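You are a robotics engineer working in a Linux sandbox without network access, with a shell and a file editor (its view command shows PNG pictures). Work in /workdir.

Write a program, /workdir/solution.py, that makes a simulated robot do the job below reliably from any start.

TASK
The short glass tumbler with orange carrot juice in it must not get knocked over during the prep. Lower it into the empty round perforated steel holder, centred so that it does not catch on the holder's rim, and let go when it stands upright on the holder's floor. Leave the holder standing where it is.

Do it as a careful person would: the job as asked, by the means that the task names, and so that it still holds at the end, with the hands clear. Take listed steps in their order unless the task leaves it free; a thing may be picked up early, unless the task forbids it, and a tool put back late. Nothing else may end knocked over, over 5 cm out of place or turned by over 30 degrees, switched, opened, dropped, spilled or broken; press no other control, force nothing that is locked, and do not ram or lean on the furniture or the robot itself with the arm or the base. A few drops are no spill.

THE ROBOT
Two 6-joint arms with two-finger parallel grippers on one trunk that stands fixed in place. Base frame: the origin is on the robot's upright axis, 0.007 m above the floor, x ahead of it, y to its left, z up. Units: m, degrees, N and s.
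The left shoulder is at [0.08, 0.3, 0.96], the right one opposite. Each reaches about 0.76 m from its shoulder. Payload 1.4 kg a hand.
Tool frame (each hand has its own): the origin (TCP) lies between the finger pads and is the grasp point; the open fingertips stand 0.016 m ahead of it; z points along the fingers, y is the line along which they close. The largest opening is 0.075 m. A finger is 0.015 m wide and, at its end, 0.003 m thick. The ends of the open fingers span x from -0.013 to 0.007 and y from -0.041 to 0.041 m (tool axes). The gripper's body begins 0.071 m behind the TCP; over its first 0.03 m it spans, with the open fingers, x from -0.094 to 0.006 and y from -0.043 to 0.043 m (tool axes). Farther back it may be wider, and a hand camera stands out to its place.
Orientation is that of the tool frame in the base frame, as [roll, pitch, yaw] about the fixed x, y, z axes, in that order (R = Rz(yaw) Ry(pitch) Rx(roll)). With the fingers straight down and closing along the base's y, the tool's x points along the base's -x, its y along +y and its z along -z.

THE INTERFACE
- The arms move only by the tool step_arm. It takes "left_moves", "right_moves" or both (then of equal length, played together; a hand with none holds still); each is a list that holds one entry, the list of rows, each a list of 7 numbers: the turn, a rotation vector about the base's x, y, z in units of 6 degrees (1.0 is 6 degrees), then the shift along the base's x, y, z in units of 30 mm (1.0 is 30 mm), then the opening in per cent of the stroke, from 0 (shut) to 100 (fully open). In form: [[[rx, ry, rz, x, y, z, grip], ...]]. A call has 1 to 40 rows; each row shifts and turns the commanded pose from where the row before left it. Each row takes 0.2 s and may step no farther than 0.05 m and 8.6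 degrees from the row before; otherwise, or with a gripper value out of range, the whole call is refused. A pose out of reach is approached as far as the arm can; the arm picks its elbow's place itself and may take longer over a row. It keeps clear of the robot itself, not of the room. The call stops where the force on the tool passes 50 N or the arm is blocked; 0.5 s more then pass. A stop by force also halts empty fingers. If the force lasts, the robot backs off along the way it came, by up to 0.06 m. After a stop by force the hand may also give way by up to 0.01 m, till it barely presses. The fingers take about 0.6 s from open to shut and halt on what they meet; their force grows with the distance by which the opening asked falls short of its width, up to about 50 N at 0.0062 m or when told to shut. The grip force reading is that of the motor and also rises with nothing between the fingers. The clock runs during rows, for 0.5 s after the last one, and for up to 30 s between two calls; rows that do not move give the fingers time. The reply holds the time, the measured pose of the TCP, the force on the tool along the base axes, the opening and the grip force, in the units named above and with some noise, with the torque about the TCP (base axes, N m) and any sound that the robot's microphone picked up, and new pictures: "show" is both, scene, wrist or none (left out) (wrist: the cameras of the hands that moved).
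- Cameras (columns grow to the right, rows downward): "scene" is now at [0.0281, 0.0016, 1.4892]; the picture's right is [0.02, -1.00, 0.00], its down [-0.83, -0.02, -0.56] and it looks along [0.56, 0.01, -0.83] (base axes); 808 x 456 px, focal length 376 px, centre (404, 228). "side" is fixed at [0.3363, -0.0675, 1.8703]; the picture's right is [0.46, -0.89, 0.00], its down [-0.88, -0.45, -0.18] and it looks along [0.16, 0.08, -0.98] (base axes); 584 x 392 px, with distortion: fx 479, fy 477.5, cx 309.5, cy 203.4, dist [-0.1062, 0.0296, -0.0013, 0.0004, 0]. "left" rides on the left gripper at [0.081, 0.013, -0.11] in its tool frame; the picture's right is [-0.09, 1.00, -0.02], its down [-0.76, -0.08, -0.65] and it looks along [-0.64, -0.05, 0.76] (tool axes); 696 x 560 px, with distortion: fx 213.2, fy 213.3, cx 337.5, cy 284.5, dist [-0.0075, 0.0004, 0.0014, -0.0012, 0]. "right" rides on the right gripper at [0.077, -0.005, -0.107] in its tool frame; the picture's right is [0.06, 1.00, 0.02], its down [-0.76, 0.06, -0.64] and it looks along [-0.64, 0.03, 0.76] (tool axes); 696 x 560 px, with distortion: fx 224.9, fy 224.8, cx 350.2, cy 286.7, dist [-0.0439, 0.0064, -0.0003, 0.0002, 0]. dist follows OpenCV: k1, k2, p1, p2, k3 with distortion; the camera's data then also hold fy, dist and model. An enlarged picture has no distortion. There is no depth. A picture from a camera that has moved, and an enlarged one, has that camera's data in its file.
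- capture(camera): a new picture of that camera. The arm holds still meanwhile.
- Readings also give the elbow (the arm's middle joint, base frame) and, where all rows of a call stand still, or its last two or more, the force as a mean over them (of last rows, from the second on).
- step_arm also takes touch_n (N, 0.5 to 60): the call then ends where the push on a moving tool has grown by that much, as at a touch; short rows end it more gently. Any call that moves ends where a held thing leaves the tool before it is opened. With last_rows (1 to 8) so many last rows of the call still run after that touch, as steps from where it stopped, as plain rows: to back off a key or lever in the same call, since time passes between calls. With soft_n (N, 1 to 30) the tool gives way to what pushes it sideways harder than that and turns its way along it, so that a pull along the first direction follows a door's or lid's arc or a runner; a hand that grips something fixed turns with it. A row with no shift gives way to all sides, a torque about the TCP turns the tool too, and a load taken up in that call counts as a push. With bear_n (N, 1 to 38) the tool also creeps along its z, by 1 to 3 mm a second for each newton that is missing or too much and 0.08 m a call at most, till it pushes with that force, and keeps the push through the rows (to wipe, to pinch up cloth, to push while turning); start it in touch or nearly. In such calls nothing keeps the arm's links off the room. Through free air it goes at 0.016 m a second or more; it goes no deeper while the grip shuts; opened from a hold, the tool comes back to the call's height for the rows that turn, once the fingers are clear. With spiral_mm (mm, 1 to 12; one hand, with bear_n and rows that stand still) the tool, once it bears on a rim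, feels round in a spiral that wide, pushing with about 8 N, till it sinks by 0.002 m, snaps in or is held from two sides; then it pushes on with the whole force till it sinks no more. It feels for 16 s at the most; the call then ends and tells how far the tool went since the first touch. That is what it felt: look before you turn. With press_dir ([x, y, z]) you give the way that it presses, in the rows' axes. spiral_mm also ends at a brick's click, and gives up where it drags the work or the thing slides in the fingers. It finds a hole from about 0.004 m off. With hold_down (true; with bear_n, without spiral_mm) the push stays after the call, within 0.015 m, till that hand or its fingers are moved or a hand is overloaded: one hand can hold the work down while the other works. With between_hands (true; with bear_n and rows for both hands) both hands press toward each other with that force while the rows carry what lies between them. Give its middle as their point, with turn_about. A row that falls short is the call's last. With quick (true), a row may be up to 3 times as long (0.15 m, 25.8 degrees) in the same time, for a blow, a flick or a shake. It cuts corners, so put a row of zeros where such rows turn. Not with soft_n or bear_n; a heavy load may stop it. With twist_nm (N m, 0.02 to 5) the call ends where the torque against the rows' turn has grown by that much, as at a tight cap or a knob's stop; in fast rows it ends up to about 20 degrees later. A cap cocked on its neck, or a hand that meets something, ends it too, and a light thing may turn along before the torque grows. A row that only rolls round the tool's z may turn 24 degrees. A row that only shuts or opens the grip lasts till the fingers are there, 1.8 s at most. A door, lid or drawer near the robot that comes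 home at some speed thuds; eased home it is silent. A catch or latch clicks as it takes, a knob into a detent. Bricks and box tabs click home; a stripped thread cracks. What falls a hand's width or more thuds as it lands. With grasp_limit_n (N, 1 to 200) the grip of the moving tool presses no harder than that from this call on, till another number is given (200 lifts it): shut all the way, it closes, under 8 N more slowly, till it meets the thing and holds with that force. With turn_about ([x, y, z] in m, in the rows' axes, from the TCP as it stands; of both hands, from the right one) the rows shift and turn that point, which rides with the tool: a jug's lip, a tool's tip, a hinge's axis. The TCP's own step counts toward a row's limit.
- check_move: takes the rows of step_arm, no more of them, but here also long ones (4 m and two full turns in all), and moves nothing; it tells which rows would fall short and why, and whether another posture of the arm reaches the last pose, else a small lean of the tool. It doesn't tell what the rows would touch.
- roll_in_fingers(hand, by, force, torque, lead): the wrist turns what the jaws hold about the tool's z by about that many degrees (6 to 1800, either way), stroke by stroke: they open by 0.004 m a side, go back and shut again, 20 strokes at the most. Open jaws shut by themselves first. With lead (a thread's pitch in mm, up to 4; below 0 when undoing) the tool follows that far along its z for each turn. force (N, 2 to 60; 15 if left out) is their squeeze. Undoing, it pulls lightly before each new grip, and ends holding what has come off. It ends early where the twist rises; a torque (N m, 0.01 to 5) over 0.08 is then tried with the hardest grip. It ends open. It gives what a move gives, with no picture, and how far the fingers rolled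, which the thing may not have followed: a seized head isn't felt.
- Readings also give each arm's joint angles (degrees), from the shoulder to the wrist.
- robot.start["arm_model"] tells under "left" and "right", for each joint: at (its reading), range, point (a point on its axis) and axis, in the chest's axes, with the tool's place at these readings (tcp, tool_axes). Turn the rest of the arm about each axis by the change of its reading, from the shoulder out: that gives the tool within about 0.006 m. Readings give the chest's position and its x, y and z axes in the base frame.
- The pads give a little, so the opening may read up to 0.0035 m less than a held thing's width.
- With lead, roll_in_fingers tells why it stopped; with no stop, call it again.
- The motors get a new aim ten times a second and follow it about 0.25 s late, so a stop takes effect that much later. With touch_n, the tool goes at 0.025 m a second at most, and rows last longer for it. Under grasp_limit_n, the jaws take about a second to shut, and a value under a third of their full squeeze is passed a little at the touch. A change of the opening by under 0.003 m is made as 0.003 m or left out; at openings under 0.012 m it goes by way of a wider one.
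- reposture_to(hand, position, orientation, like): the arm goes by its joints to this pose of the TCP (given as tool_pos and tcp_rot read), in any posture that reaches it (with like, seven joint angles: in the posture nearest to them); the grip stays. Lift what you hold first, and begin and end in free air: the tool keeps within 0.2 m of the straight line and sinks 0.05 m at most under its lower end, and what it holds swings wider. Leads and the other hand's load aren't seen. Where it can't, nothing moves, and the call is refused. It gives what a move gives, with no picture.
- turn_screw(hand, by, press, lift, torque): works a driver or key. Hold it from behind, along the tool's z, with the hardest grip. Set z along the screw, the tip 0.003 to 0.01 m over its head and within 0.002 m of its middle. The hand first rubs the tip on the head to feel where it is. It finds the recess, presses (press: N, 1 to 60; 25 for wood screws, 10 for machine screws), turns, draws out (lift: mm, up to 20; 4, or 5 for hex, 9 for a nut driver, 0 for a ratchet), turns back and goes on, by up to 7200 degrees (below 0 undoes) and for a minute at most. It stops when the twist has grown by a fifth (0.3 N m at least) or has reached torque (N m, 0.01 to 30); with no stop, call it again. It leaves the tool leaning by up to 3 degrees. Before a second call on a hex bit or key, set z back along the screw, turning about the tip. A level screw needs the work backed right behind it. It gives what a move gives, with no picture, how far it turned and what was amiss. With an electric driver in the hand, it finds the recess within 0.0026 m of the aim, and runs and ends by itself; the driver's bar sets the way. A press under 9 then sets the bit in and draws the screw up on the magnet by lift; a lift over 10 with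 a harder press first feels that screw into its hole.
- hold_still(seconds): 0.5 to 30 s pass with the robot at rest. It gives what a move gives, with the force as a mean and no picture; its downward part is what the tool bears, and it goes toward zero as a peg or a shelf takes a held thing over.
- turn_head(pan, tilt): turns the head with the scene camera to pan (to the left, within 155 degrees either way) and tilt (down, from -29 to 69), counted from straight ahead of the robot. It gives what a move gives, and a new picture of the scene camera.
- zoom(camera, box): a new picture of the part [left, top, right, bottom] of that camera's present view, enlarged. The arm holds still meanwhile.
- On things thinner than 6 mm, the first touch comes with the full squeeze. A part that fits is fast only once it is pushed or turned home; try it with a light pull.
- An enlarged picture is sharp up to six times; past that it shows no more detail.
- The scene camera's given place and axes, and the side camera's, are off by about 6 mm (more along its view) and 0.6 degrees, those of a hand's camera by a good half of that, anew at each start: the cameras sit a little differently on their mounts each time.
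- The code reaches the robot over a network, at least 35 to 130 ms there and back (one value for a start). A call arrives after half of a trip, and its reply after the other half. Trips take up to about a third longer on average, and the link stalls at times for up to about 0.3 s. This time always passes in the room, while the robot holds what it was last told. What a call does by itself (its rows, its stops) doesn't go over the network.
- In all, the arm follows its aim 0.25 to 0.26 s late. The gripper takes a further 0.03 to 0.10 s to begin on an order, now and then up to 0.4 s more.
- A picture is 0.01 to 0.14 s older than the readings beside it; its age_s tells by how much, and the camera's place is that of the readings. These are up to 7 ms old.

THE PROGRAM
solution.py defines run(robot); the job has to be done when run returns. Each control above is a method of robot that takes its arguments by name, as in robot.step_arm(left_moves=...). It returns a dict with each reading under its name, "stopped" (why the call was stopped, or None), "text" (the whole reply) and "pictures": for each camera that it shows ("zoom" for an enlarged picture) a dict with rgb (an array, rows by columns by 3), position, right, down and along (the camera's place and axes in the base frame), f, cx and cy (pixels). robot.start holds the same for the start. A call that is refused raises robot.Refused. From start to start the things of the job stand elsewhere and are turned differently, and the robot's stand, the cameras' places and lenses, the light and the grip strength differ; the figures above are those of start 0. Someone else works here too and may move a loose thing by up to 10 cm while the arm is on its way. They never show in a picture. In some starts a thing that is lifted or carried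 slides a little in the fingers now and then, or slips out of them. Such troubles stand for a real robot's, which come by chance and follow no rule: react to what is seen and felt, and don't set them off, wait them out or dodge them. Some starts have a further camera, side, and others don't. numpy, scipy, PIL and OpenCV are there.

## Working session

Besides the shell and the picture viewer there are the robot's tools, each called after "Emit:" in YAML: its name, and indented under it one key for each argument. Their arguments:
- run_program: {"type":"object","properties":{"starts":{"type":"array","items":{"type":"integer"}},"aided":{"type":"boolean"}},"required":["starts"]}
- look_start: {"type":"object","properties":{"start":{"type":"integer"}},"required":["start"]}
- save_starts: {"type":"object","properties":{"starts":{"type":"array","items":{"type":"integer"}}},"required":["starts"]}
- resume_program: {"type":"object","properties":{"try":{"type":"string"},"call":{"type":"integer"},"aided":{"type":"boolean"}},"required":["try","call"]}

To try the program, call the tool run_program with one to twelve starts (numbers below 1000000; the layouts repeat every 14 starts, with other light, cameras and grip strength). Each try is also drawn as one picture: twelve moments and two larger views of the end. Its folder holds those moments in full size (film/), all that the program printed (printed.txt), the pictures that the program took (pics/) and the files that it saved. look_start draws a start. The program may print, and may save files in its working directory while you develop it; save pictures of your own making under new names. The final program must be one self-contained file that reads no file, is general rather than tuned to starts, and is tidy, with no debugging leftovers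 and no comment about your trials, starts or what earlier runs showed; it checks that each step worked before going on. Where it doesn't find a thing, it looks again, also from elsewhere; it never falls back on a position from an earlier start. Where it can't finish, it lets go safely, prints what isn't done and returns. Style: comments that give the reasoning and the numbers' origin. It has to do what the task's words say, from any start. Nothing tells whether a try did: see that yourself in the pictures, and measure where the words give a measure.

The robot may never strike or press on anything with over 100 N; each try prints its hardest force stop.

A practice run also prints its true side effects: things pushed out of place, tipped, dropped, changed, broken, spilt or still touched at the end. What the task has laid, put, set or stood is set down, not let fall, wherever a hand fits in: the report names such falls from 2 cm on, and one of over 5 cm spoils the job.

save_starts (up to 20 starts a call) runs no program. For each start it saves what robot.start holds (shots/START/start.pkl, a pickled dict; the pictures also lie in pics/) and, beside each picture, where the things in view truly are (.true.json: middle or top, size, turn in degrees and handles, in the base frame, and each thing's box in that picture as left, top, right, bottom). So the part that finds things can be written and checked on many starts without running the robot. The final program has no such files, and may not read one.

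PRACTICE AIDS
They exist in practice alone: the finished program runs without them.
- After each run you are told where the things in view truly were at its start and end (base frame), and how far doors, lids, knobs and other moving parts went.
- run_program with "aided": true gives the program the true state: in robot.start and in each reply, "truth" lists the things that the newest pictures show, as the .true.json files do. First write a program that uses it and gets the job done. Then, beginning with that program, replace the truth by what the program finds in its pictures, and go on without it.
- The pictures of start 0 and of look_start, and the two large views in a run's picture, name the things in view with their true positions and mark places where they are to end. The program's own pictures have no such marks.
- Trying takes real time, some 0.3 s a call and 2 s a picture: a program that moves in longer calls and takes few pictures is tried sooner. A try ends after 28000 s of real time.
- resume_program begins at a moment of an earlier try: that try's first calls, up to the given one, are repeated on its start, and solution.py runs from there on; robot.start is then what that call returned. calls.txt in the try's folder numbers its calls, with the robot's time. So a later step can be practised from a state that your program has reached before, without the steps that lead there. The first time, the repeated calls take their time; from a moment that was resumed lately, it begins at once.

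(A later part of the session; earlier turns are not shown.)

```bash
cd /workdir && cat src/c_arm.py && cat dev/log.py && cat build.sh
```

```text
def zoom_on(robot, name, view, tubes, margin):
    """An enlarged picture of these tubes, by the camera whose present data are in view."""
    uv = np.vstack([project(view, arc(view["position"], t.top, t.axis, t.radius + margin, depth,
                                      180, 16)[0])
                    for t in tubes for depth in (-margin, t.length + margin)])
    size = np.array(view["rgb"].shape[1::-1])
    low = np.clip(uv.min(0), 0, size - 60)
    high = np.clip(uv.max(0), low + 60, size)
    return robot.zoom(camera=name, box=[int(v) for v in (*low, *high)])["pictures"]["zoom"]


def glass_tube(top, axis=UP):
    return Tube(top, axis, GLASS_R + 0.002, GLASS_H)


def holder_tube(top):
    return Tube(top + 0.002 * UP, UP, HOLDER_R + 0.001, HOLDER_H + 0.002)


# ---------------------------------------------------------------- the arms

# Friction leaves each joint, from the shoulder out, this far short of its command.
LAG = np.radians([0.16, 0.56, 0.24, 0.22, 0.22, 0.24])
# A load of 1, which is a heavy glass, bends each joint by this much for each metre of lever.
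GIVE = np.radians([0.0, 5.5, 4.5, 42.0, 38.0, 38.0])
FREE, CARRY, FINE = 0.18, 0.08, 0.03   # top speeds (m/s): empty, with the juice, near a rim


def hand_rot(tilt):
    """Fingers closing along y, leaning from straight down toward +x by tilt degrees."""
    return Rot.from_euler("y", 180 - tilt, degrees=True).as_matrix()


class Arm:
    """One arm: its kinematics, a servo for its soft joints, and where its hand truly is.

    The true pose, in the scene camera's frame, is the reading plus `shift`, turned by `skew`.
    Both are kept by a Kalman filter (`doubt` is its covariance) that the cameras feed.
    """

    def __init__(self, robot, name):
        self.robot, self.name = robot, name
        self.outward = 1 if name == "left" else -1
        start = robot.start
        model, chest = start["arm_model"][name], np.array(start["chest position"])
        self.used = np.linalg.norm(model["axis"], axis=1) > 0.5
        self.zero = np.radians(model["at"])[self.used]
        self.axes = unit(np.array(model["axis"])[self.used])
        self.pivots = np.array(model["point"])[self.used] + chest
        self.tool = chest + model["tcp"], Rot.from_matrix(np.array(model["tool_axes"]).T).as_matrix()
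        self.base = flat(self.pivots[0])
        pos, rot, _, pivots = self.forward(np.radians([0, 0, 90, 0, 90, 0]))
        self.wrist = rot.T @ (pivots[3] - pos)   # the first wrist joint, in the tool frame

        self.read(start)
        self.sent, self.grip = (self.pos, self.rot), 100.0
        self.lead = self.bias = self.empty_bias = np.zeros(6)
        self.shift, self.skew = np.zeros(3), np.eye(3)
        self.doubt = np.zeros((5, 5))
        self.add_doubt(0.02, 4)
        self.held = None   # the glass's rim centre and axis in the tool frame
        self.load = 0.0    # the weight that the commands allow for
        self.lens = self.to_tool(start["pictures"][name])
        self.mount = None  # how far the hand camera sits from its given place

    # -- kinematics

    def forward(self, q):
        rot, shift, axes, pivots = np.eye(3), np.zeros(3), [], []
        for axis, pivot, angle in zip(self.axes, self.pivots, q - self.zero):
            axes.append(rot @ axis)
            pivots.append(rot @ pivot + shift)
            rot = rot @ turn(axis * angle)
            shift = pivots[-1] - rot @ pivot
        return rot @ self.tool[0] + shift, rot @ self.tool[1], np.array(axes), np.array(pivots)

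    def inverse(self, pos, rot, q):
        for _ in range(60):
            p, r, axes, pivots = self.forward(q)
            miss = np.r_[pos - p, Rot.from_matrix(rot @ r.T).as_rotvec()]
            if np.linalg.norm(miss) < 1e-5:
                return q
            step = np.linalg.lstsq(np.c_[np.cross(axes, p - pivots), axes].T, miss, rcond=None)[0]
            q = q + step * min(1, 0.15 / abs(step).max())
        raise Trouble(f"the {self.name} arm does not reach")

    def reaches(self, pos, rot):
        """Whether a pose in the arm's own plane leaves elbow and wrist room for corrections."""
        wrist = pos - self.shift + self.skew.T @ rot @ self.wrist
        out = np.linalg.norm(flat(wrist) - self.base) - np.linalg.norm(flat(self.pivots[1]) - self.base)
        up = wrist[2] - self.pivots[1, 2]
        upper, fore = np.linalg.norm(np.diff(self.pivots[1:4], axis=0), axis=1)
        span = np.hypot(out, up)
        if span > upper + fore - 0.005:   # the elbow stays bent by 16 degrees
            return False
        slope = np.arctan2(up, out) - np.arccos((span ** 2 + fore ** 2 - upper ** 2) / (2 * span * fore))
        return np.degrees(slope - np.arcsin((self.skew.T @ rot)[2, 2])) < 96   # its stop is at 102

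    def pose_for(self, anchor, place, upright):
        """The pose that brings a point of the tool to a place, and how far (degrees) it leans.

        upright is the wanted orientation for a place straight ahead.  It is swung into the arm's
        plane and, as the arm is short for this worktop, leant outward as far as reach demands.
        """
        way = flat(place) - self.base
        heading = np.arctan2(way[1], way[0]) - np.arcsin((upright @ anchor)[1] / np.linalg.norm(way))
        for lean in np.arange(0, 75, 0.5):
            rot = Rot.from_euler("yz", [-np.radians(lean), heading]).as_matrix() @ upright
            if self.reaches(place - rot @ anchor, rot):
                break
        return place - rot @ anchor, rot, lean

    def least_tilt(self, place):
        return 15 + self.pose_for(TIP, place, hand_rot(15))[2]

    # -- moving

    def read(self, reply):
        self.pos = np.array(reply[self.name + "_tool_pos"])
        self.rot = Rot.from_euler("xyz", reply[self.name + "_tcp_rot"], degrees=True).as_matrix()
        self.q = self.inverse(self.pos, self.rot,
                              np.radians(reply[self.name + "_joint angles"])[self.used])
        self.opening = reply[self.name + "_grip_width"]

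    def pose(self):
        return self.pos + self.shift, self.skew @ self.rot

    def point(self, anchor):
        pos, rot = self.pose()
        return pos + rot @ anchor

    def send(self, poses):
        rows, (pos, rot) = [], self.sent
        for p, r in poses:
            spin = np.degrees(Rot.from_matrix(r @ rot.T).as_rotvec())
            rows.append([*map(float, spin / 6), *map(float, (p - pos) / 0.03), self.grip])
            pos, rot = p, r
        try:
            reply = self.robot.step_arm(**{self.name + "_moves": [rows]})
        except self.robot.Refused as refusal:
            raise Trouble(f"a move was refused: {refusal}") from refusal
        self.sent = pos, rot
        self.read(reply)
        if reply["stopped"] or "out of reach" in reply["text"]:
            self.sent, self.lead = (self.pos, self.rot), np.zeros(6)
            raise Trouble(reply["stopped"] or f"the {self.name} arm fell short")
        if self.held and self.opening < 0.001:
            raise Trouble("the glass has left the fingers")

    def set_opening(self, width):
        self.grip = float(width / 0.075 * 100)
        self.send([self.sent] * 3)

    def sag(self, q):
        """How far the joints give way to a load of 1 in the glass's middle."""
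        if not self.held:
            return np.zeros(6)
        pos, rot, axes, pivots = self.forward(q)
        middle = pos + rot @ (self.held[0] - 0.06 * self.held[1])
        return GIVE * (axes * np.cross(middle - pivots, UP)).sum(1)

    def move(self, pos, rot, speed, touching=False):
        """Go to a true pose, easing in and out so that the juice does not slosh.

        The way is straight in the joints, so that friction acts on each in one known sense and
        can be added to its command.  What is still missed in free air goes into the next command.
        """
        begin, goal = self.q, self.inverse(pos - self.shift, self.skew.T @ rot, self.q)
        sense = np.clip((goal - begin) / 0.002, -1, 1)
        distance = np.linalg.norm(pos - self.pose()[0])
        angle = max(Rot.from_matrix(rot @ self.pose()[1].T).magnitude(), abs(goal - begin).max() / 2)
        length = max(distance, 0.4 * angle)   # which keeps a row under its 0.05 m and 8.6 degrees
        count = int(np.clip(np.ceil(length * np.pi / 2 / (0.2 * speed)), 4, 40))
        poses = []
        for row in range(1, count + 1):
            q = begin + (goal - begin) * (1 - np.cos(np.pi * row / count)) / 2
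            lead = self.bias + LAG * sense + self.load * self.sag(q)
            poses.append(self.forward(q + self.lead + (lead - self.lead) * min(1, row / 3))[:2])
        self.lead = lead
        self.add_doubt(0.0005 + 0.1 * distance, 0.2 + 10 * distance)
        self.send(poses)
        if not touching:
            self.bias = np.clip(self.bias + 0.7 * (goal - self.q), -0.06, 0.06)

    def bring(self, anchor, place, upright, speed, within=0.02):
        """Bring a point of the tool to a place, by stretches short enough to be straight."""
        origin = self.point(anchor)
        stretches = int(np.ceil(np.linalg.norm(place - origin) / (0.07 if self.held else 0.2)))
        for k in range(1, stretches):
            self.move(*self.pose_for(anchor, origin + (place - origin) * k / stretches, upright)[:2], speed)
        for _ in range(3):
            self.move(*self.pose_for(anchor, place, upright)[:2], speed)
            miss = np.linalg.norm(self.point(anchor) - place)
            if miss < within:
                return
        if miss > within + 0.008:
            raise Trouble(f"the {self.name} hand is held up {miss * 1000:.0f} mm short")

    def lift(self, height, load):
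        """Lift the standing glass by a height, and weigh it by how far the hand stays under that."""
        pos, rot, _ = self.pose_for(self.held[0], self.glass().top + height * UP, self.upright())
        self.load, self.empty_bias = load, self.bias
        for _ in range(8):
            self.move(pos, rot, FINE, touching=True)
            short = pos[2] - self.pose()[0][2]
            self.load += 0.9 * short / (self.forward(self.q + self.sag(self.q))[0][2] - self.pos[2])
            if abs(short) < 0.3 * height:
                return self.load
        raise Trouble("the glass does not come off the worktop")

    def unload(self):
        if self.load:
            self.load, self.bias = 0.0, self.empty_bias

    def upright(self):
        """The hand's orientation, facing straight ahead, in which a held glass is upright."""
        return righting(hand_rot(40) @ self.held[1] if self.held else UP) @ hand_rot(40)

    def draw_in(self, heading):
        """Draw the hand in, clear of the worktop, and swing it to a heading (rad) there."""
        pos, rot = self.pose()
        if pos[2] < WORKTOP + 0.07:   # it hangs before the worktop's edge: straight up first
            self.move(np.array([pos[0] - 0.02, pos[1], WORKTOP + 0.1]), rot, FREE)
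        way = pos - self.base
        for angle in (np.arctan2(way[1], way[0]), heading):
            place = self.base + [0.28 * np.cos(angle), 0.28 * np.sin(angle), WORKTOP + 0.235]
            pos, rot, _ = self.pose_for(TIP, place, self.upright())
            if np.linalg.norm(pos - self.pose()[0]) > 0.03:
                self.move(pos, rot, CARRY if self.held else FREE)

    def park(self):
        self.draw_in(self.outward * np.radians(30))

    # -- seeing

    def to_tool(self, cam):
        moved = {key: self.rot.T @ cam[key] for key in ("right", "down", "along")}
        return {**cam, **moved, "position": self.rot.T @ (cam["position"] - self.pos)}

    def from_tool(self, cam):
        moved = {key: self.pose()[1] @ cam[key] for key in ("right", "down", "along")}
        return {**cam, **moved, "position": self.point(cam["position"] + self.mount)}

    def calibrate(self):
        """The camera's given place is up to 0.01 m off: set it by the fingers that it shows."""
        cam = self.lens
        for heading in (0.0, -0.5, None):
            found = fit(cam, lambda eye, tcp, _: finger_outline(eye, tcp, np.eye(3), self.opening),
                        np.zeros(3), UP, 0.016, tilt=0)
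            if found.score > GOOD:
                self.mount = -found.top
                return
            if heading is not None:   # try before another background
                self.draw_in(self.outward * heading)
                cam = self.to_tool(self.robot.capture(camera=self.name)["pictures"][self.name])
        self.mount = np.zeros(3)

    def look(self, tubes, margin):
        cam = zoom_on(self.robot, self.name, self.from_tool(self.lens), tubes, margin)
        return self.from_tool(self.to_tool(cam))

    def body(self):
        """The gripper's body, as something that hides things from the scene camera."""
        return Tube(self.point(np.array([-0.044, 0, -0.05])), self.pose()[1][:, 2], 0.055, 0.2)

    def glass(self):
        return glass_tube(self.point(self.held[0]), self.pose()[1] @ self.held[1])

    def add_doubt(self, metres, degrees):
        self.doubt += np.diag([metres ** 2] * 3 + [np.radians(degrees) ** 2] * 2)

    def update(self, rows, gaps, noise):
        """Kalman update by measured gaps, each of which is its row times the pose's error."""
        self.doubt = np.linalg.inv(np.linalg.inv(self.doubt) + rows.T @ rows / noise ** 2)
        change = self.doubt @ rows.T @ gaps / noise ** 2
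        self.shift, self.skew = self.shift + change[:3], turn([*change[3:], 0]) @ self.skew

    def correct(self, found, believed, actual):
        """Something that moves with the hand is not as believed but as actual.

        Only shifts across the edges that were seen count, so a far or partial view corrects only
        what it can tell.  An outline's edges err together, like ten independent ones of 0.7 mm.
        """
        spin = np.cross(believed.axis, actual.axis)
        gaps = actual.top - believed.top + np.cross(spin, found.points - found.top)
        rows = np.c_[found.normals, np.cross(found.points - self.pose()[0], found.normals)[:, :2]]
        self.update(rows, (gaps * found.normals).sum(1), 0.0007 * np.sqrt(len(rows) / found.seen / 10))

    def sight_held(self, cam, screens=()):
        """Measure how the glass lies in the fingers, for it turns as they shut and may slide
        later.  The juice in it is a spirit level for the hand, good to 0.7 degrees."""
        believed = self.glass()
        found = fit(cam, glass_outline, believed.top, believed.axis, 0.012, 0.08, screens, 0.05)
        if found.score > GOOD and found.seen > 0.85:
            pos, rot = self.pose()
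            self.held = rot.T @ (found.top - pos), rot.T @ found.axis
            self.update(np.eye(5)[3:], np.cross(found.up, UP)[:2], np.radians(0.7))


# ================= development logging (not part of the final program)
import pickle,sys
np.set_printoptions(suppress=True,precision=1,linewidth=220)
_L=open('log.txt','w');_T={};_N=[0];_MV=[]
def _p(*a): print(*a,file=_L,flush=True)
def _tr():
    g,h=_T.get('tumbler'),_T.get('steel cutlery holder')
    if not g or not h: return ''
    return ' | T g-h %s tilt %s g %s h %s'%((np.array(g['centre'])-h['centre'])*1e3,g['tilt'],g['centre'],h['centre'][:2])
class _Rob:
    def __init__(s,r): s._r=r;s.start=r.start;s.Refused=r.Refused
    def __getattr__(s,n):
        def f(**k):
            r=getattr(s._r,n)(**k);_T.update({t['name']:t for t in r.get('truth',[])});_T['r']={k:v for k,v in r.items() if k not in('pictures','truth')};return r
        return f
_fit=fit
def fit(cam,outline,top,axis,window,tilt,screens=(),slope=0.):
    f=_fit(cam,outline,top,axis,window,tilt,screens,slope);_N[0]+=1;nm=outline.__name__[:6].strip('_<');tag='f%03d_%s_%s'%(_N[0],sys._getframe(1).f_code.co_name,nm)
    im=cam['rgb'][:,:,::-1].copy()
    for u,v in project(cam,f.points): cv2.circle(im,(int(u*16),int(v*16)),20,(255,0,255),-1,cv2.LINE_AA,4)
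    cv2.imwrite(tag+'.jpg',im)
    pickle.dump(dict(cam={**cam,'rgb':cv2.imencode('.png',cam['rgb'])[1]},top=top,axis=axis,window=window,tilt=tilt,screens=[tuple(s) for s in screens],fit=(f.top,f.axis,f.score,f.seen,f.up),truth={k:_T.get(k) for k in('tumbler','steel cutlery holder')}),open(tag+'.pkl','wb'))
    _p(' ',tag,'S' if cam['position'][2]>1.35 else 'W','sc %.2f seen %.2f'%(f.score,f.seen),'d',(f.top-top)*1e3,'da',np.degrees(f.axis-axis)[:2],'up %s'%np.degrees(f.up)[:2] if slope else '');return f
_cc=np.corrcoef
def _c2(*a): r=_cc(*a);_p('  find_ perforated %.2f'%r[0,1]);return r
np.corrcoef=_c2
_move=Arm.move
def _mv(s,pos,rot,speed,touching=False):
    q0=s.q;b0=s.bias;goal=s.inverse(pos-s.shift,s.skew.T@rot,s.q)
    try: _move(s,pos,rot,speed,touching)
    finally:
        _MV.append(dict(arm=s.name,q0=q0,goal=goal,q=s.q,lead=s.lead,loaded=bool(s.load),touch=touching,tau=s.sag(s.q)/np.maximum(GIVE,1e-9),held=s.held));pickle.dump(_MV,open('moves.pkl','wb'))
        _p('mv',s.name[0],'LT'[touching]+'%.2f'%s.load if s.load or touching else '-',np.round(pos*1e3).astype(int),'tilt %.0f'%np.degrees(np.arccos(-rot[2,2])),'miss',(s.pose()[0]-pos)*1e3,'w %.1f'%(s.opening*1e3),'t %.0f'%_T['r']['t'])
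Arm.move=_mv
def _wrap(n):
    o=getattr(Job,n)
    def f(s,*a,**k):
        r=o(s,*a,**k);x=''
        if a and isinstance(a[0],Arm):
            m=a[0];x='shift %s skew %s'%(m.shift*1e3,np.degrees(Rot.from_matrix(m.skew).as_rotvec())[:2])
            if m.held:
                g=m.glass();x+=' depth %.1f lat %.1f est g-h %s tilt %.1f'%((m.held[0]-TIP)@m.held[1]*1e3,m.held[0][1]*1e3,(g.top-0.045*g.axis-s.holder+0.052*UP)*1e3,np.degrees(np.arccos(g.axis[2])))
        if n=='plan': x='%s %s glass %s holder %s'%(r[0].name,r[1] if r[1] is None else r[1]*1e3,s.glass*1e3,s.holder*1e3)
        _p('##',n,x,r if isinstance(r,(bool,np.bool_)) else '',_tr());return r
    setattr(Job,n,f)
for _n in('plan','sight_glass','take','sight_both','stand','let_go','survey','back_off'): _wrap(_n)
_run=run
def run(robot): _run(_Rob(robot));print(_tr())
cd /workdir; cat src/[a-d]_*.py > solution.py; [ "$1" = final ] || cat dev/log.py $1 >> solution.py; python -m py_compile solution.py
```

```bash
cd /workdir && ls runs | tail -30; for s in 1 11 30; do echo "=== $s"; grep -n -B14 -A2 '## back_off' runs/014_start$s/log.txt | cut -c1-230 | head -50; cat runs/014_start$s/printed.txt | head; done
```

```text
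006_start8
008_start3
009_start3
010_start0
010_start3
010_start9
011_start3
011_start9
012_start0
012_start12
012_start2
012_start6
012_start7
012_start9
013_start15
013_start18
013_start19
013_start20
013_start22
013_start23
013_start24
013_start26
014_start1
014_start11
014_start23
014_start24
014_start27
014_start28
014_start30
014_start31
=== 1
15-  f006_follow_glass S sc 0.80 seen 1.00 d [-1.1  0.1  1.4] da [-0.   0.3] 
16-  f007_sight_glass_glass W sc 0.71 seen 1.00 d [  9.5  -5.  -23.2] da [2.1 1.7] 
17-## sight_glass shift [-13.2   1.9  18.4] skew [ 1.7 -2. ]   | T g-h [  18. -182.   -7.] tilt 0 g [0.477, -0.093, 0.948] h [0.459, 0.089]
18-mv r - [ 477 -130 1051] tilt 38 miss [1.  2.7 1.3] w 29.8 t 25
19-  f008_sight_glass_glass W sc 0.76 seen 1.00 d [ 2.9 -2.3 -2.2] da [-0.4  0.2] 
20-## sight_glass shift [-15.9   4.1  20.5] skew [ 1.8 -1.7]   | T g-h [  18. -182.   -7.] tilt 0 g [0.477, -0.093, 0.948] h [0.459, 0.089]
21-mv r - [ 477 -130 1031] tilt 38 miss [-0.2 -0.7 -2.8] w 29.8 t 27
22-  f009_sight_glass_glass W sc 0.80 seen 1.00 d [-0.2 -0.7  0.2] da [-0.1 -0.1] 
23-## sight_glass shift [-15.7   4.8  20.3] skew [ 1.7 -1.7]   | T g-h [  18. -182.   -7.] tilt 0 g [0.477, -0.093, 0.948] h [0.459, 0.089]
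24-mv r - [ 476 -130 1006] tilt 38 miss [-0.1  0.2  0.2] w 29.8 t 29
25-  f010_sight_glass_glass W sc 0.77 seen 1.00 d [ 0.2  0.4 -0.3] da [0.2 0. ] 
26-## sight_glass shift [-15.8   4.4  20.6] skew [ 1.8 -1.8]   | T g-h [  18. -182.   -7.] tilt 0 g [0.477, -0.093, 0.948] h [0.459, 0.089]
27-mv r T0.30 [ 477 -129 1031] tilt 38 miss [1.4 1.3 0.7] w 0.0 t 32
28-mv r - [ 479 -128 1089] tilt 39 miss [ 0.6 -0.3 -0.8] w 0.0 t 36
29:## back_off shift [-15.8   4.4  20.6] skew [ 1.8 -1.8]   | T g-h [  13. -186.   -7.] tilt 0 g [0.472, -0.097, 0.948] h [0.459, 0.089]
30-mv r - [ 314 -196 1161] tilt 40 miss [-0.6  0.4  3.4] w 0.0 t 39
31-mv r - [ 298 -437 1161] tilt 40 miss [-2.7  0.6 -0.4] w 0.0 t 43
--
43-mv r - [ 472 -135 1050] tilt 38 miss [ 0.9 -1.   2.4] w 30.1 t 55
44-  f016_sight_glass_glass W sc 0.75 seen 1.00 d [ 2.6  0.4 -2.5] da [-0.3  0.3] 
45-## sight_glass shift [-14.7   2.   20.5] skew [ 1.7 -1.8]   | T g-h [  13. -186.   -7.] tilt 0 g [0.472, -0.097, 0.948] h [0.459, 0.089]
46-mv r - [ 472 -135 1030] tilt 38 miss [-0.1  0.6  1.1] w 30.1 t 58
47-  f017_sight_glass_glass W sc 0.81 seen 1.00 d [-0.  -0.2  0.1] da [-0.3  0.1] 
48-## sight_glass shift [-14.7   2.2  20.3] skew [ 1.7 -1.7]   | T g-h [  13. -186.   -7.] tilt 0 g [0.472, -0.097, 0.948] h [0.459, 0.089]
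49-mv r - [ 472 -135 1005] tilt 38 miss [ 0.4  0.1 -0.6] w 30.1 t 60
50-  f018_sight_glass_glass W sc 0.77 seen 1.00 d [ 0.3 -0.5 -0.1] da [ 0.1 -0. ] 
51-## sight_glass shift [-15.    2.7  20.4] skew [ 1.7 -1.7]   | T g-h [  13. -186.   -7.] tilt 0 g [0.472, -0.097, 0.948] h [0.459, 0.089]
52-mv r T0.30 [ 472 -134 1030] tilt 38 miss [-10.   -4.7 -18.1] w 5.3 t 64
53-mv r T0.79 [ 472 -134 1030] tilt 38 miss [-2.3 -0.  -5.1] w 5.3 t 66
54-  f019_sight_held_glass W sc 0.76 seen 1.00 d [ 2.3 -1.3 -1.6] da [-1.4  2.6] up [-0.3 -0.3]
55-## take shift [-15.    2.7  20.4] skew [ 1.4 -1.5] depth 20.0 lat 36.4 est g-h [  15.8 -188.4   11.1] tilt 3.3   | T g-h [  14. -190.    9.] tilt 4 g [0.473, -0.101, 0.964] h [0.459, 0.089]
56-mv r L0.91 [ 470 -139 1079] tilt 38 miss [ 8.5  7.8 20.6] w 0.0 t 70
57:## back_off shift [-15.    2.7  20.4] skew [ 1.4 -1.5]   | T g-h [  52. -283.  -14.] tilt 83 g [0.511, -0.194, 0.941] h [0.459, 0.089]
58-mv r - [ 314 -197 1161] tilt 40 miss [2.4 1.  3. ] w 0.0 t 72
59-mv r - [ 298 -437 1161] tilt 40 miss [-2.6  1.1 -1.2] w 0.0 t 76
Starting over: stopped in row 7 (right hand): the held thing left the tool; the commanded pose is now the measured one
Starting over: stopped in row 15 (right hand): the held thing left the tool; the commanded pose is now the measured one
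Not done: the glass is not in the holder, because the glass is nowhere to be seen
 | T g-h [  76. -303.  -16.] tilt 87 g [0.535, -0.214, 0.939] h [0.459, 0.089]
=== 11
20-mv l - [ 493  -68 1049] tilt 43 miss [ 1.5 -1.5 -3.4] w 30.4 t 28
21-mv l - [ 493  -68 1049] tilt 43 miss [ 0.9  0.3 -3.2] w 30.4 t 29
22-  f008_sight_glass_glass W sc 0.79 seen 0.88 d [3.7 2.7 0.6] da [-0.8 -0.2] 
23-## sight_glass shift [-0.4 -1.3 -0.9] skew [-1.4  1.5]   | T g-h [  16. -244.   -7.] tilt 0 g [0.468, -0.1, 0.958] h [0.452, 0.144]
24-mv l - [ 493  -68 1029] tilt 40 miss [-0.6 -1.   1.6] w 30.4 t 31
25-  f009_sight_glass_glass W sc 0.85 seen 0.99 d [ 0.3  1.1 -0.8] da [ 0.  -0.1] 
26-## sight_glass shift [-0.7 -2.4 -0.2] skew [-1.5  1.5]   | T g-h [  16. -244.   -7.] tilt 0 g [0.468, -0.1, 0.958] h [0.452, 0.144]
27-mv l - [ 493  -68 1004] tilt 40 miss [-1.3 -0.5 -0.4] w 30.4 t 34
28-  f010_sight_glass_glass W sc 0.79 seen 1.00 d [ 0.3 -0.4 -0.1] da [-0. -0.] 
29-## sight_glass shift [-1.  -2.  -0.1] skew [-1.5  1.5]   | T g-h [  16. -244.   -7.] tilt 0 g [0.468, -0.1, 0.958] h [0.452, 0.144]
30-mv l T0.30 [ 492  -68 1028] tilt 41 miss [-1.5  1.  -0.6] w 4.6 t 39
31-  f011_sight_held_glass W sc 0.76 seen 1.00 d [1.7 1.9 0.8] da [-0.3  0.3] up [-0.2  0.1]
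32-## take shift [-1.  -2.  -0.1] skew [-1.4  1.6] depth 19.5 lat -35.9 est g-h [  11.2 -239.4   17.9] tilt 0.1   | T g-h [  15. -240.   17.] tilt 0 g [0.467, -0.096, 0.982] h [0.452, 0.144]
33-mv l L0.31 [ 484  -62 1080] tilt 45 miss [ 3.7 -3.4  4.8] w 0.0 t 42
34:## back_off shift [-1.  -2.  -0.1] skew [-1.4  1.6]   | T g-h [  91. -137.  -15.] tilt 87 g [0.543, 0.007, 0.95] h [0.452, 0.144]
35-mv l - [ 268  122 1161] tilt 40 miss [-2.   1.3  1. ] w 0.0 t 45
36-mv l - [ 297  437 1161] tilt 40 miss [-3.  -1.5 -0.1] w 0.0 t 50
Starting over: stopped in row 10 (left hand): the held thing left the tool; the commanded pose is now the measured one
Not done: the glass is not in the holder, because the glass is nowhere to be seen
 | T g-h [  91. -137.  -15.] tilt 87 g [0.543, 0.007, 0.95] h [0.452, 0.144]
=== 30
18-## sight_glass shift [-13.1  -7.7   8.8] skew [ 0.3 -0.7]   | T g-h [ 158. -120.   -7.] tilt 0 g [0.625, -0.076, 0.966] h [0.467, 0.044]
19-mv r - [ 625 -124 1068] tilt 52 miss [ 1.3 -1.2  1.4] w 30.6 t 26
20-  f008_sight_glass_glass W sc 0.77 seen 0.86 d [-2.4  6.7 -0.4] da [-0.4 -1. ] 
21-## sight_glass shift [-10.4 -13.7   9.8] skew [-0.6 -0.3]   | T g-h [ 158. -120.   -7.] tilt 0 g [0.625, -0.076, 0.966] h [0.467, 0.044]
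22-mv r - [ 625 -124 1048] tilt 50 miss [-0.1 -1.5 -0.7] w 30.6 t 28
23-  f009_sight_glass_glass W sc 0.74 seen 1.00 d [-0.3  0.   1.1] da [-0.3  0.2] 
24-## sight_glass shift [-10.1 -13.8   8.6] skew [-0.5 -0.2]   | T g-h [ 158. -120.   -7.] tilt 0 g [0.625, -0.076, 0.966] h [0.467, 0.044]
25-mv r - [ 625 -124 1023] tilt 50 miss [ 0.1 -0.4 -1.6] w 30.6 t 31
26-  f010_sight_glass_glass W sc 0.65 seen 1.00 d [-0.3 -0.2 -0.4] da [-0.6  0.2] 
27-## sight_glass shift [-10.1 -13.5   8.9] skew [-0.4  0.1]   | T g-h [ 158. -120.   -7.] tilt 0 g [0.625, -0.076, 0.966] h [0.467, 0.044]
28-mv r T0.30 [ 625 -123 1049] tilt 50 miss [-0.2  1.2  4.5] w 5.1 t 35
29-  f011_sight_held_glass W sc 0.68 seen 1.00 d [ 1.6 -1.2 -0.4] da [-2.7  2.3] up [-0.5 -0. ]
30-## take shift [-10.1 -13.5   8.9] skew [-0.4  0.6] depth 15.7 lat 36.9 est g-h [ 158.4 -121.5   23. ] tilt 3.4   | T g-h [ 162. -121.   23.] tilt 4 g [0.629, -0.077, 0.996] h [0.467, 0.044]
31-mv r L0.24 [ 620 -128 1101] tilt 55 miss [ 3.6  5.9 -9.2] w 0.0 t 38
32:## back_off shift [-10.1 -13.5   8.9] skew [-0.4  0.6]   | T g-h [ 183. -170.   -7.] tilt 0 g [0.65, -0.126, 0.966] h [0.467, 0.044]
33-mv r - [ 322 -217 1161] tilt 40 miss [ 0.4 -0.1  6. ] w 0.0 t 41
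34-mv r - [ 298 -437 1161] tilt 40 miss [-0.3  0.6  1.4] w 0.0 t 45
Starting over: stopped in row 8 (right hand): the held thing left the tool; the commanded pose is now the measured one
Done: the glass stands in the holder.
 | T g-h [ 1.  5. -3.] tilt 0 g [0.468, 0.05, 0.97] h [0.467, 0.045]
```

View /workdir/runs/014_start11/film.png

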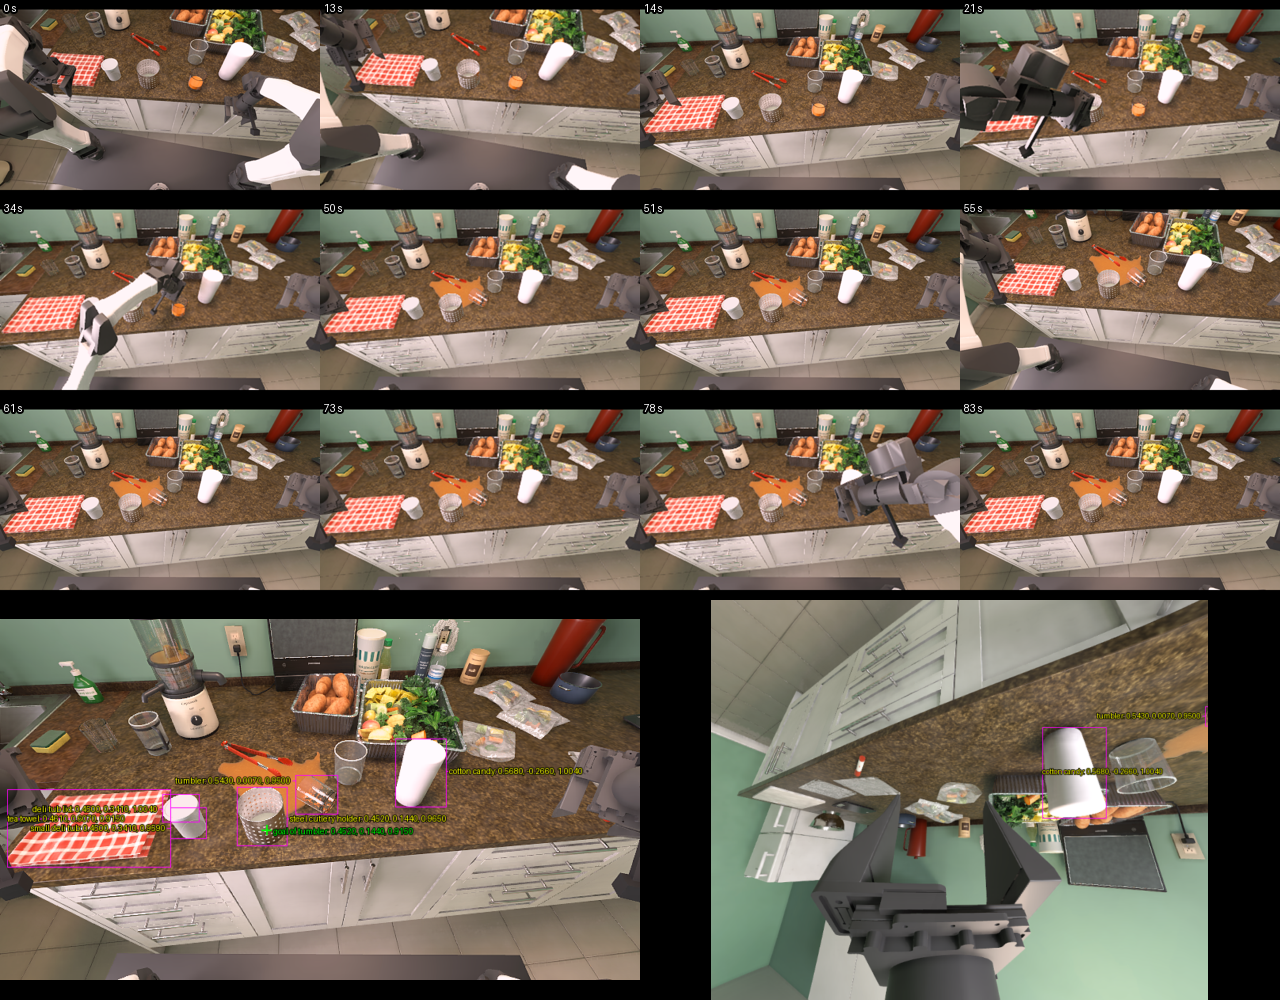

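```bash
cd /workdir && ls runs/014_start11 runs/014_start11/film; cut -c1-260 runs/014_start11/calls.txt | sed -n 15,32p; for d in runs/*; do if grep -q 'left the tool' $d/printed.txt $d/log.txt 2>/dev/null; then echo $d; grep -h 'left the tool' $d/printed.txt | cut -c1-120; fi; done
```

```text
runs/014_start11:
calls.txt
f001_calibrate_lambd.jpg
f001_calibrate_lambd.pkl
f002_calibrate_lambd.jpg
f002_calibrate_lambd.pkl
f003_find_holder.jpg
f003_find_holder.pkl
f004_survey_glass.jpg
f004_survey_glass.pkl
f005_find_glass.jpg
f005_find_glass.pkl
f006_follow_glass.jpg
f006_follow_glass.pkl
f007_sight_glass_glass.jpg
f007_sight_glass_glass.pkl
f008_sight_glass_glass.jpg
f008_sight_glass_glass.pkl
f009_sight_glass_glass.jpg
f009_sight_glass_glass.pkl
f010_sight_glass_glass.jpg
f010_sight_glass_glass.pkl
f011_sight_held_glass.jpg
f011_sight_held_glass.pkl
f012_find_holder.jpg
f012_find_holder.pkl
f013_survey_glass.jpg
f013_survey_glass.pkl
f014_find_glass.jpg
f014_find_glass.pkl
f015_find_glass.jpg
f015_find_glass.pkl
f016_find_glass.jpg
f016_find_glass.pkl
f017_find_glass.jpg
f017_find_glass.pkl
f018_find_glass.jpg
f018_find_glass.pkl
f019_find_glass.jpg
f019_find_glass.pkl
f020_find_glass.jpg
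f020_find_glass.pkl
f021_find_glass.jpg
f021_find_glass.pkl
f022_find_glass.jpg
f022_find_glass.pkl
f023_find_glass.jpg
f023_find_glass.pkl
f024_find_glass.jpg
f024_find_glass.pkl
f025_find_glass.jpg
f025_find_glass.pkl
f026_find_glass.jpg
f026_find_glass.pkl
f027_find_glass.jpg
f027_find_glass.pkl
f028_find_glass.jpg
f028_find_glass.pkl
f029_find_glass.jpg
f029_find_glass.pkl
f030_find_glass.jpg
f030_find_glass.pkl
f031_find_glass.jpg
f031_find_glass.pkl
f032_find_glass.jpg
f032_find_glass.pkl
f033_find_glass.jpg
f033_find_glass.pkl
f034_find_glass.jpg
f034_find_glass.pkl
f035_find_glass.jpg
f035_find_glass.pkl
f036_find_glass.jpg
f036_find_glass.pkl
f037_find_glass.jpg
f037_find_glass.pkl
f038_find_glass.jpg
f038_find_glass.pkl
f039_find_glass.jpg
f039_find_glass.pkl
f040_find_glass.jpg
f040_find_glass.pkl
f041_find_glass.jpg
f041_find_glass.pkl
f042_find_glass.jpg
f042_find_glass.pkl
f043_find_glass.jpg
f043_find_glass.pkl
film
film.png
log.txt
moves.pkl
pics
printed.txt
solution.py

runs/014_start11/film:
00_0s.png
01_13s.png
02_14s.png
03_21s.png
04_34s.png
05_50s.png
06_51s.png
07_55s.png
08_61s.png
09_73s.png
10_78s.png
11_83s.png
15 25.0 s zoom
16 27.8 s step_arm
17 29.2 s step_arm
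18 29.2 s zoom
19 30.9 s step_arm
20 31.0 s zoom
21 34.1 s step_arm
22 34.1 s zoom
23 35.6 s step_arm
24 38.6 s step_arm
25 38.6 s zoom
26 41.5 s step_arm
27 44.9 s step_arm
28 49.9 s step_arm
29 50.9 s turn_head
30 51.1 s zoom
31 51.4 s zoom
32 52.6 s turn_head
runs/006_start1
!! stopped in row 4 (right hand): the held thing left the tool; the commanded pose is now the measured one []
runs/006_start11
!! stopped in row 4 (right hand): the held thing left the tool; the commanded pose is now the measured one []
runs/009_start3
Starting over: stopped in row 8 (left hand): the held thing left the tool; the commanded pose is now the measured one
runs/013_start23
Starting over: stopped in row 6 (left hand): the held thing left the tool; the commanded pose is now the measured one
runs/014_start1
Starting over: stopped in row 7 (right hand): the held thing left the tool; the commanded pose is now the measured one
Starting over: stopped in row 15 (right hand): the held thing left the tool; the commanded pose is now the measured one
runs/014_start11
Starting over: stopped in row 10 (left hand): the held thing left the tool; the commanded pose is now the measured one
runs/014_start30
Starting over: stopped in row 8 (right hand): the held thing left the tool; the commanded pose is now the measured one
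```

```bash
cd /workdir && cat > dev/x_slip.py <<'EOF'

def run(robot):
    import numpy as np
    def show(tag,r):
        g=[t for t in r.get('truth',[]) if t['name']=='tumbler']
        print(tag,'t %.2f'%r['t'],'z',r['left_tool_pos'],'w',r['left_grip_width'],'ff',r['left_finger_force'],'F',r['left_contact_force'],(g[0]['centre'],g[0]['tilt']) if g else '',r['stopped'] or '')
    r=robot.capture(camera='left');show('c',r)
    for k in range(9):
        r=robot.step_arm(left_moves=[[[0,0,0,-0.03,0.02,0.2,0]]],show='wrist');show('s%d'%k,r)
        r=robot.capture(camera='left');show('  c',r)
        if r['left_grip_width']<0.001: break
    print(r['text'])
EOF
sh build.sh dev/x_slip.py
```

```text
(no output)
```

Emit:
resume_program:
  try: "014_start11"
  call: 25
  aided: true

```text
start 11: the program crashed; ended at 39 s after 1 calls; force stops 0; side effects: glass is still touched; picture: runs/015_start11/film.png
truly, at the start (base frame, m): tumbler middle [0.468, -0.1, 0.958], turned 36.0 degrees; cutlery holder top [0.452, 0.144, 0.915], turned 143.0 degrees; deli tub lid middle [0.45, 0.341, 1.004], turned 125.0 degrees; small deli tub middle [0.45, 0.341, 0.959], turned 125.0 degrees; tea towel middle [0.461, 0.607, 0.915], its own corners [[0.364, 0.43, 0.913], [0.369, 0.432, 0.915], [0.367, 0.438, 0.916], [0.367, 0.443, 0.919]], 26% lying open; cotton candy middle [0.568, -0.266, 1.004], turned -145.0 degrees; second prep counter cupboard door middle [0.444, -0.302, 0.518], turned to 0.0 degrees (shut 0.0, open 94.0); steel cutlery holder middle [0.452, 0.144, 0.965], turned 143.0 degrees; pulp cup middle [0.66, -0.092, 0.966], turned -113.0 degrees; spinach leaf middle [0.723, -0.404, 0.994], turned -107.0 degrees
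truly, at the end (base frame, m): tumbler middle [0.467, -0.096, 0.982], turned 34.0 degrees; cutlery holder top [0.452, 0.144, 0.915], turned 143.0 degrees; pulp cup middle [0.66, -0.092, 0.966], turned -113.0 degrees; cotton candy middle [0.568, -0.266, 1.004], turned -145.0 degrees; steel cutlery holder middle [0.452, 0.144, 0.965], turned 143.0 degrees; apple piece middle [0.751, -0.189, 1.0], turned -93.0 degrees; apple piece middle [0.779, -0.15, 1.0], turned -56.0 degrees; kale sprig middle [0.767, -0.265, 0.987], turned -72.0 degrees; apple piece middle [0.784, -0.245, 0.965], turned 5.0 degrees; apple piece middle [0.823, -0.179, 0.992], turned -90.0 degrees; apple piece middle [0.808, -0.227, 0.984], turned -110.0 degrees; kale sprig middle [0.773, -0.293, 0.965], turned -139.0 degrees; spinach leaf middle [0.732, -0.349, 0.992], turned -125.0 degrees; carrot chunk middle [0.767, -0.328, 0.989], turned -100.0 degrees; carrot chunk middle [0.741, -0.351, 0.979], turned -105.0 degrees; kale sprig middle [0.819, -0.27, 0.984], turned -101.0 degrees
truly, parts that move: second prep counter cupboard door turns from 0 (shut) to 94 (open) degrees: 0 at the start, 0 to 0 on the way, 0 at the end
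Traceback (most recent call last):
  File "solution.py", line 1047, in run
    r=robot.capture(camera='left');show('c',r)
                                   ~~~~^^^^^^^
  File "solution.py", line 1046, in show
    print(tag,'t %.2f'%r['t'],'z',r['left_tool_pos'],'w',r['left_grip_width'],'ff',r['left_finger_force'],'F',r['left_contact_force'],(g[0]['centre'],g[0]['tilt']) if g else '',r['stopped'] or '')
                       ~^^^^^
KeyError: 't'
```

```bash
cd /workdir && cat > dev/x_slip.py <<'EOF'

def run(robot):
    import numpy as np
    def show(tag,r):
        g=[t for t in r.get('truth',[]) if t['name']=='tumbler']
        print(tag,r.get('t'),'z',r.get('left_tool_pos'),'w',r.get('left_grip_width'),'ff',r.get('left_finger_force'),'F',r.get('left_contact_force'),(g[0]['centre'],g[0]['tilt']) if g else '',r['stopped'] or '')
    for k in range(9):
        r=robot.step_arm(left_moves=[[[0,0,0,-0.03,0.02,0.2,0]]],show='wrist');show('s%d'%k,r)
        if r['left_grip_width']<0.001: break
    print(r['text'][:900])
EOF
sh build.sh dev/x_slip.py
```

```text
(no output)
```

Emit:
resume_program:
  try: "014_start11"
  call: 25
  aided: true

```text
start 11: the program ran to its end; ended at 43 s after 5 calls; force stops 0; side effects: spilled 11 ml or g; something was spilt; picture: runs/016_start11/film.png
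truly, at the start (base frame, m): tumbler middle [0.468, -0.1, 0.958], turned 36.0 degrees; cutlery holder top [0.452, 0.144, 0.915], turned 143.0 degrees; deli tub lid middle [0.45, 0.341, 1.004], turned 125.0 degrees; small deli tub middle [0.45, 0.341, 0.959], turned 125.0 degrees; tea towel middle [0.461, 0.607, 0.915], its own corners [[0.364, 0.43, 0.913], [0.369, 0.432, 0.915], [0.367, 0.438, 0.916], [0.367, 0.443, 0.919]], 26% lying open; cotton candy middle [0.568, -0.266, 1.004], turned -145.0 degrees; second prep counter cupboard door middle [0.444, -0.302, 0.518], turned to 0.0 degrees (shut 0.0, open 94.0); steel cutlery holder middle [0.452, 0.144, 0.965], turned 143.0 degrees; pulp cup middle [0.66, -0.092, 0.966], turned -113.0 degrees; spinach leaf middle [0.723, -0.404, 0.994], turned -107.0 degrees
truly, at the end (base frame, m): tumbler middle [0.504, -0.054, 0.96], turned 29.0 degrees; cutlery holder top [0.452, 0.144, 0.915], turned 143.0 degrees; pulp cup middle [0.66, -0.092, 0.966], turned -113.0 degrees; cotton candy middle [0.568, -0.266, 1.004], turned -145.0 degrees; steel cutlery holder middle [0.452, 0.144, 0.965], turned 143.0 degrees; apple piece middle [0.751, -0.189, 1.0], turned -93.0 degrees; apple piece middle [0.779, -0.15, 1.0], turned -56.0 degrees; kale sprig middle [0.767, -0.265, 0.987], turned -72.0 degrees; apple piece middle [0.784, -0.245, 0.965], turned 5.0 degrees; apple piece middle [0.823, -0.179, 0.992], turned -90.0 degrees; apple piece middle [0.808, -0.227, 0.984], turned -110.0 degrees; kale sprig middle [0.773, -0.293, 0.965], turned -139.0 degrees; spinach leaf middle [0.732, -0.349, 0.992], turned -125.0 degrees; carrot chunk middle [0.767, -0.328, 0.989], turned -100.0 degrees; carrot chunk middle [0.741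, -0.351, 0.979], turned -105.0 degrees; kale sprig middle [0.819, -0.27, 0.984], turned -101.0 degrees
truly, parts that move: second prep counter cupboard door turns from 0 (shut) to 94 (open) degrees: 0 at the start, 0 to 0 on the way, 0 at the end
s0 39.4 z [0.4902, -0.0636, 1.034] w 0.0046 ff 58.1 F [-5.3, 3.8, -6.8] ([0.465, -0.095, 0.989], 0) 
s1 40.2 z [0.489, -0.0633, 1.0402] w 0.0046 ff 57.6 F [-6.9, 5.1, -6.5] ([0.465, -0.094, 0.995], 0) 
s2 41.0 z [0.49, -0.0636, 1.0468] w 0.0046 ff 57.8 F [-5.1, 5.1, -3.4] ([0.466, -0.095, 1.002], 0) 
s3 41.8 z [0.4888, -0.0631, 1.0474] w 0.0046 ff 57.9 F [-2.3, 2.7, -4.9] ([0.465, -0.094, 1.002], 0) 
s4 42.8 z [0.4886, -0.0638, 1.0677] w 0.0 ff 40.3 F [-2.2, 2.1, -0.8] ([0.508, -0.053, 0.962], 5) stopped in row 1 (left hand): the held thing left the tool; the commanded pose is now the measured one
t: 42.8
left_tool_pos: [0.4886, -0.0638, 1.0677]
left_tcp_rot: [177.5, 43.1, 137.6]
left_contact_force: [-2.2, 2.1, -0.8]
left_moment: [0.04, -0.03, 0.02]
left_grip_width: 0.0
left_finger_force: 40.3
left_joint angles: [40.9, 51.5, 0.0, 16.2, 69.2, 91.5, -1.1]
left_elbow: [0.231, 0.1521, 1.1252]
right_tool_pos: [0.2991, -0.437, 1.1596]
right_tcp_rot: [-179.7, 39.5, 150.6]
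right_contact_force: [-0.9, 1.2, -2.2]
right_moment: [-0.01, 0.01, 0.0]
right_grip_width: 0.0751
right_finger_force: 0.1
right_joint angles: [-29.7, -13.5, 0.0, 79.0, 74.9, 90.1, -0.3]
right_elbow: [0.0241, -0.2788, 1.2169]
left joints allow a turn about the tool's z of: [120.0, -120.0]
chest position: [-0.0001, 0.0002, 0.9601]
chest axes: [[1.0, 0.0, 0.0], [0.0, 1.0, 0.0], [0.0, 0.0, 1.0]]
head pan, tilt: [0.1, 48.0]
stopped in row 1 (left hand): the held thing left the tool; the commanded pose is now the measured one
```

```bash
cd /workdir && cat > dev/x_slip.py <<'EOF'

LIMIT=15
def run(robot):
    import numpy as np
    def show(tag,r):
        g=[t for t in r.get('truth',[]) if t['name']=='tumbler']
        print(tag,r.get('t'),'z',r.get('left_tool_pos'),'w',r.get('left_grip_width'),'ff',r.get('left_finger_force'),(g[0]['centre'],g[0]['tilt']) if g else '',(r['stopped'] or '')[:20])
    r=robot.step_arm(left_moves=[[[0,0,0,0,0,0,0]]],show='wrist',grasp_limit_n=LIMIT);show('lim',r)
    r=robot.step_arm(left_moves=[[[0,0,0,-0.03,0.02,0.2,0]]*9],show='wrist');show('up',r)
    for k in range(5):
        r=robot.capture(camera='left');show('c',r)
    robot.hold_still(seconds=1)
    r=robot.capture(camera='left');show('c',r)
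EOF
sh build.sh dev/x_slip.py
```

```text
(no output)
```

Emit:
resume_program:
  try: "014_start11"
  call: 25
  aided: true

```text
start 11: the program ran to its end; ended at 43 s after 9 calls; force stops 0; side effects: glass is still touched; picture: runs/017_start11/film.png
truly, at the start (base frame, m): tumbler middle [0.468, -0.1, 0.958], turned 36.0 degrees; cutlery holder top [0.452, 0.144, 0.915], turned 143.0 degrees; deli tub lid middle [0.45, 0.341, 1.004], turned 125.0 degrees; small deli tub middle [0.45, 0.341, 0.959], turned 125.0 degrees; tea towel middle [0.461, 0.607, 0.915], its own corners [[0.364, 0.43, 0.913], [0.369, 0.432, 0.915], [0.367, 0.438, 0.916], [0.367, 0.443, 0.919]], 26% lying open; cotton candy middle [0.568, -0.266, 1.004], turned -145.0 degrees; second prep counter cupboard door middle [0.444, -0.302, 0.518], turned to 0.0 degrees (shut 0.0, open 94.0); steel cutlery holder middle [0.452, 0.144, 0.965], turned 143.0 degrees; pulp cup middle [0.66, -0.092, 0.966], turned -113.0 degrees; spinach leaf middle [0.723, -0.404, 0.994], turned -107.0 degrees
truly, at the end (base frame, m): tumbler middle [0.465, -0.092, 1.004], turned 33.0 degrees; cutlery holder top [0.452, 0.144, 0.915], turned 143.0 degrees; pulp cup middle [0.66, -0.092, 0.966], turned -113.0 degrees; cotton candy middle [0.568, -0.266, 1.004], turned -145.0 degrees; steel cutlery holder middle [0.452, 0.144, 0.965], turned 143.0 degrees; apple piece middle [0.751, -0.189, 1.0], turned -93.0 degrees; apple piece middle [0.779, -0.15, 1.0], turned -56.0 degrees; kale sprig middle [0.767, -0.265, 0.987], turned -72.0 degrees; apple piece middle [0.784, -0.245, 0.965], turned 5.0 degrees; apple piece middle [0.823, -0.179, 0.992], turned -90.0 degrees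; apple piece middle [0.808, -0.227, 0.984], turned -110.0 degrees; kale sprig middle [0.773, -0.293, 0.965], turned -139.0 degrees; spinach leaf middle [0.732, -0.349, 0.992], turned -125.0 degrees; carrot chunk middle [0.767, -0.328, 0.989], turned -100.0 degrees; carrot chunk middle [0.741, -0.351, 0.979], turned -105.0 degrees; kale sprig middle [0.819, -0.27, 0.984], turned -101.0 degrees
truly, parts that move: second prep counter cupboard door turns from 0 (shut) to 94 (open) degrees: 0 at the start, 0 to 0 on the way, 0 at the end
lim 39.9 z [0.491, -0.0648, 1.0278] w 0.0052 ff 19.9 ([0.468, -0.094, 0.98], 3) 
up 41.3 z [0.4876, -0.062, 1.051] w 0.0052 ff 20.3 ([0.465, -0.092, 1.005], 3) 
c None z None w None ff None ([0.465, -0.092, 1.005], 3) 
c None z None w None ff None ([0.465, -0.092, 1.005], 3) 
c None z None w None ff None ([0.465, -0.092, 1.005], 3) 
c None z None w None ff None ([0.465, -0.092, 1.005], 3) 
c None z None w None ff None ([0.465, -0.092, 1.005], 3) 
c None z None w None ff None ([0.465, -0.092, 1.004], 3)
```

```bash
cd /workdir && sed -i 's/0.2,0\]\]\*9\]/0.2,0]]*16]/' dev/x_slip.py && sh build.sh dev/x_slip.py
```

```text
(no output)
```

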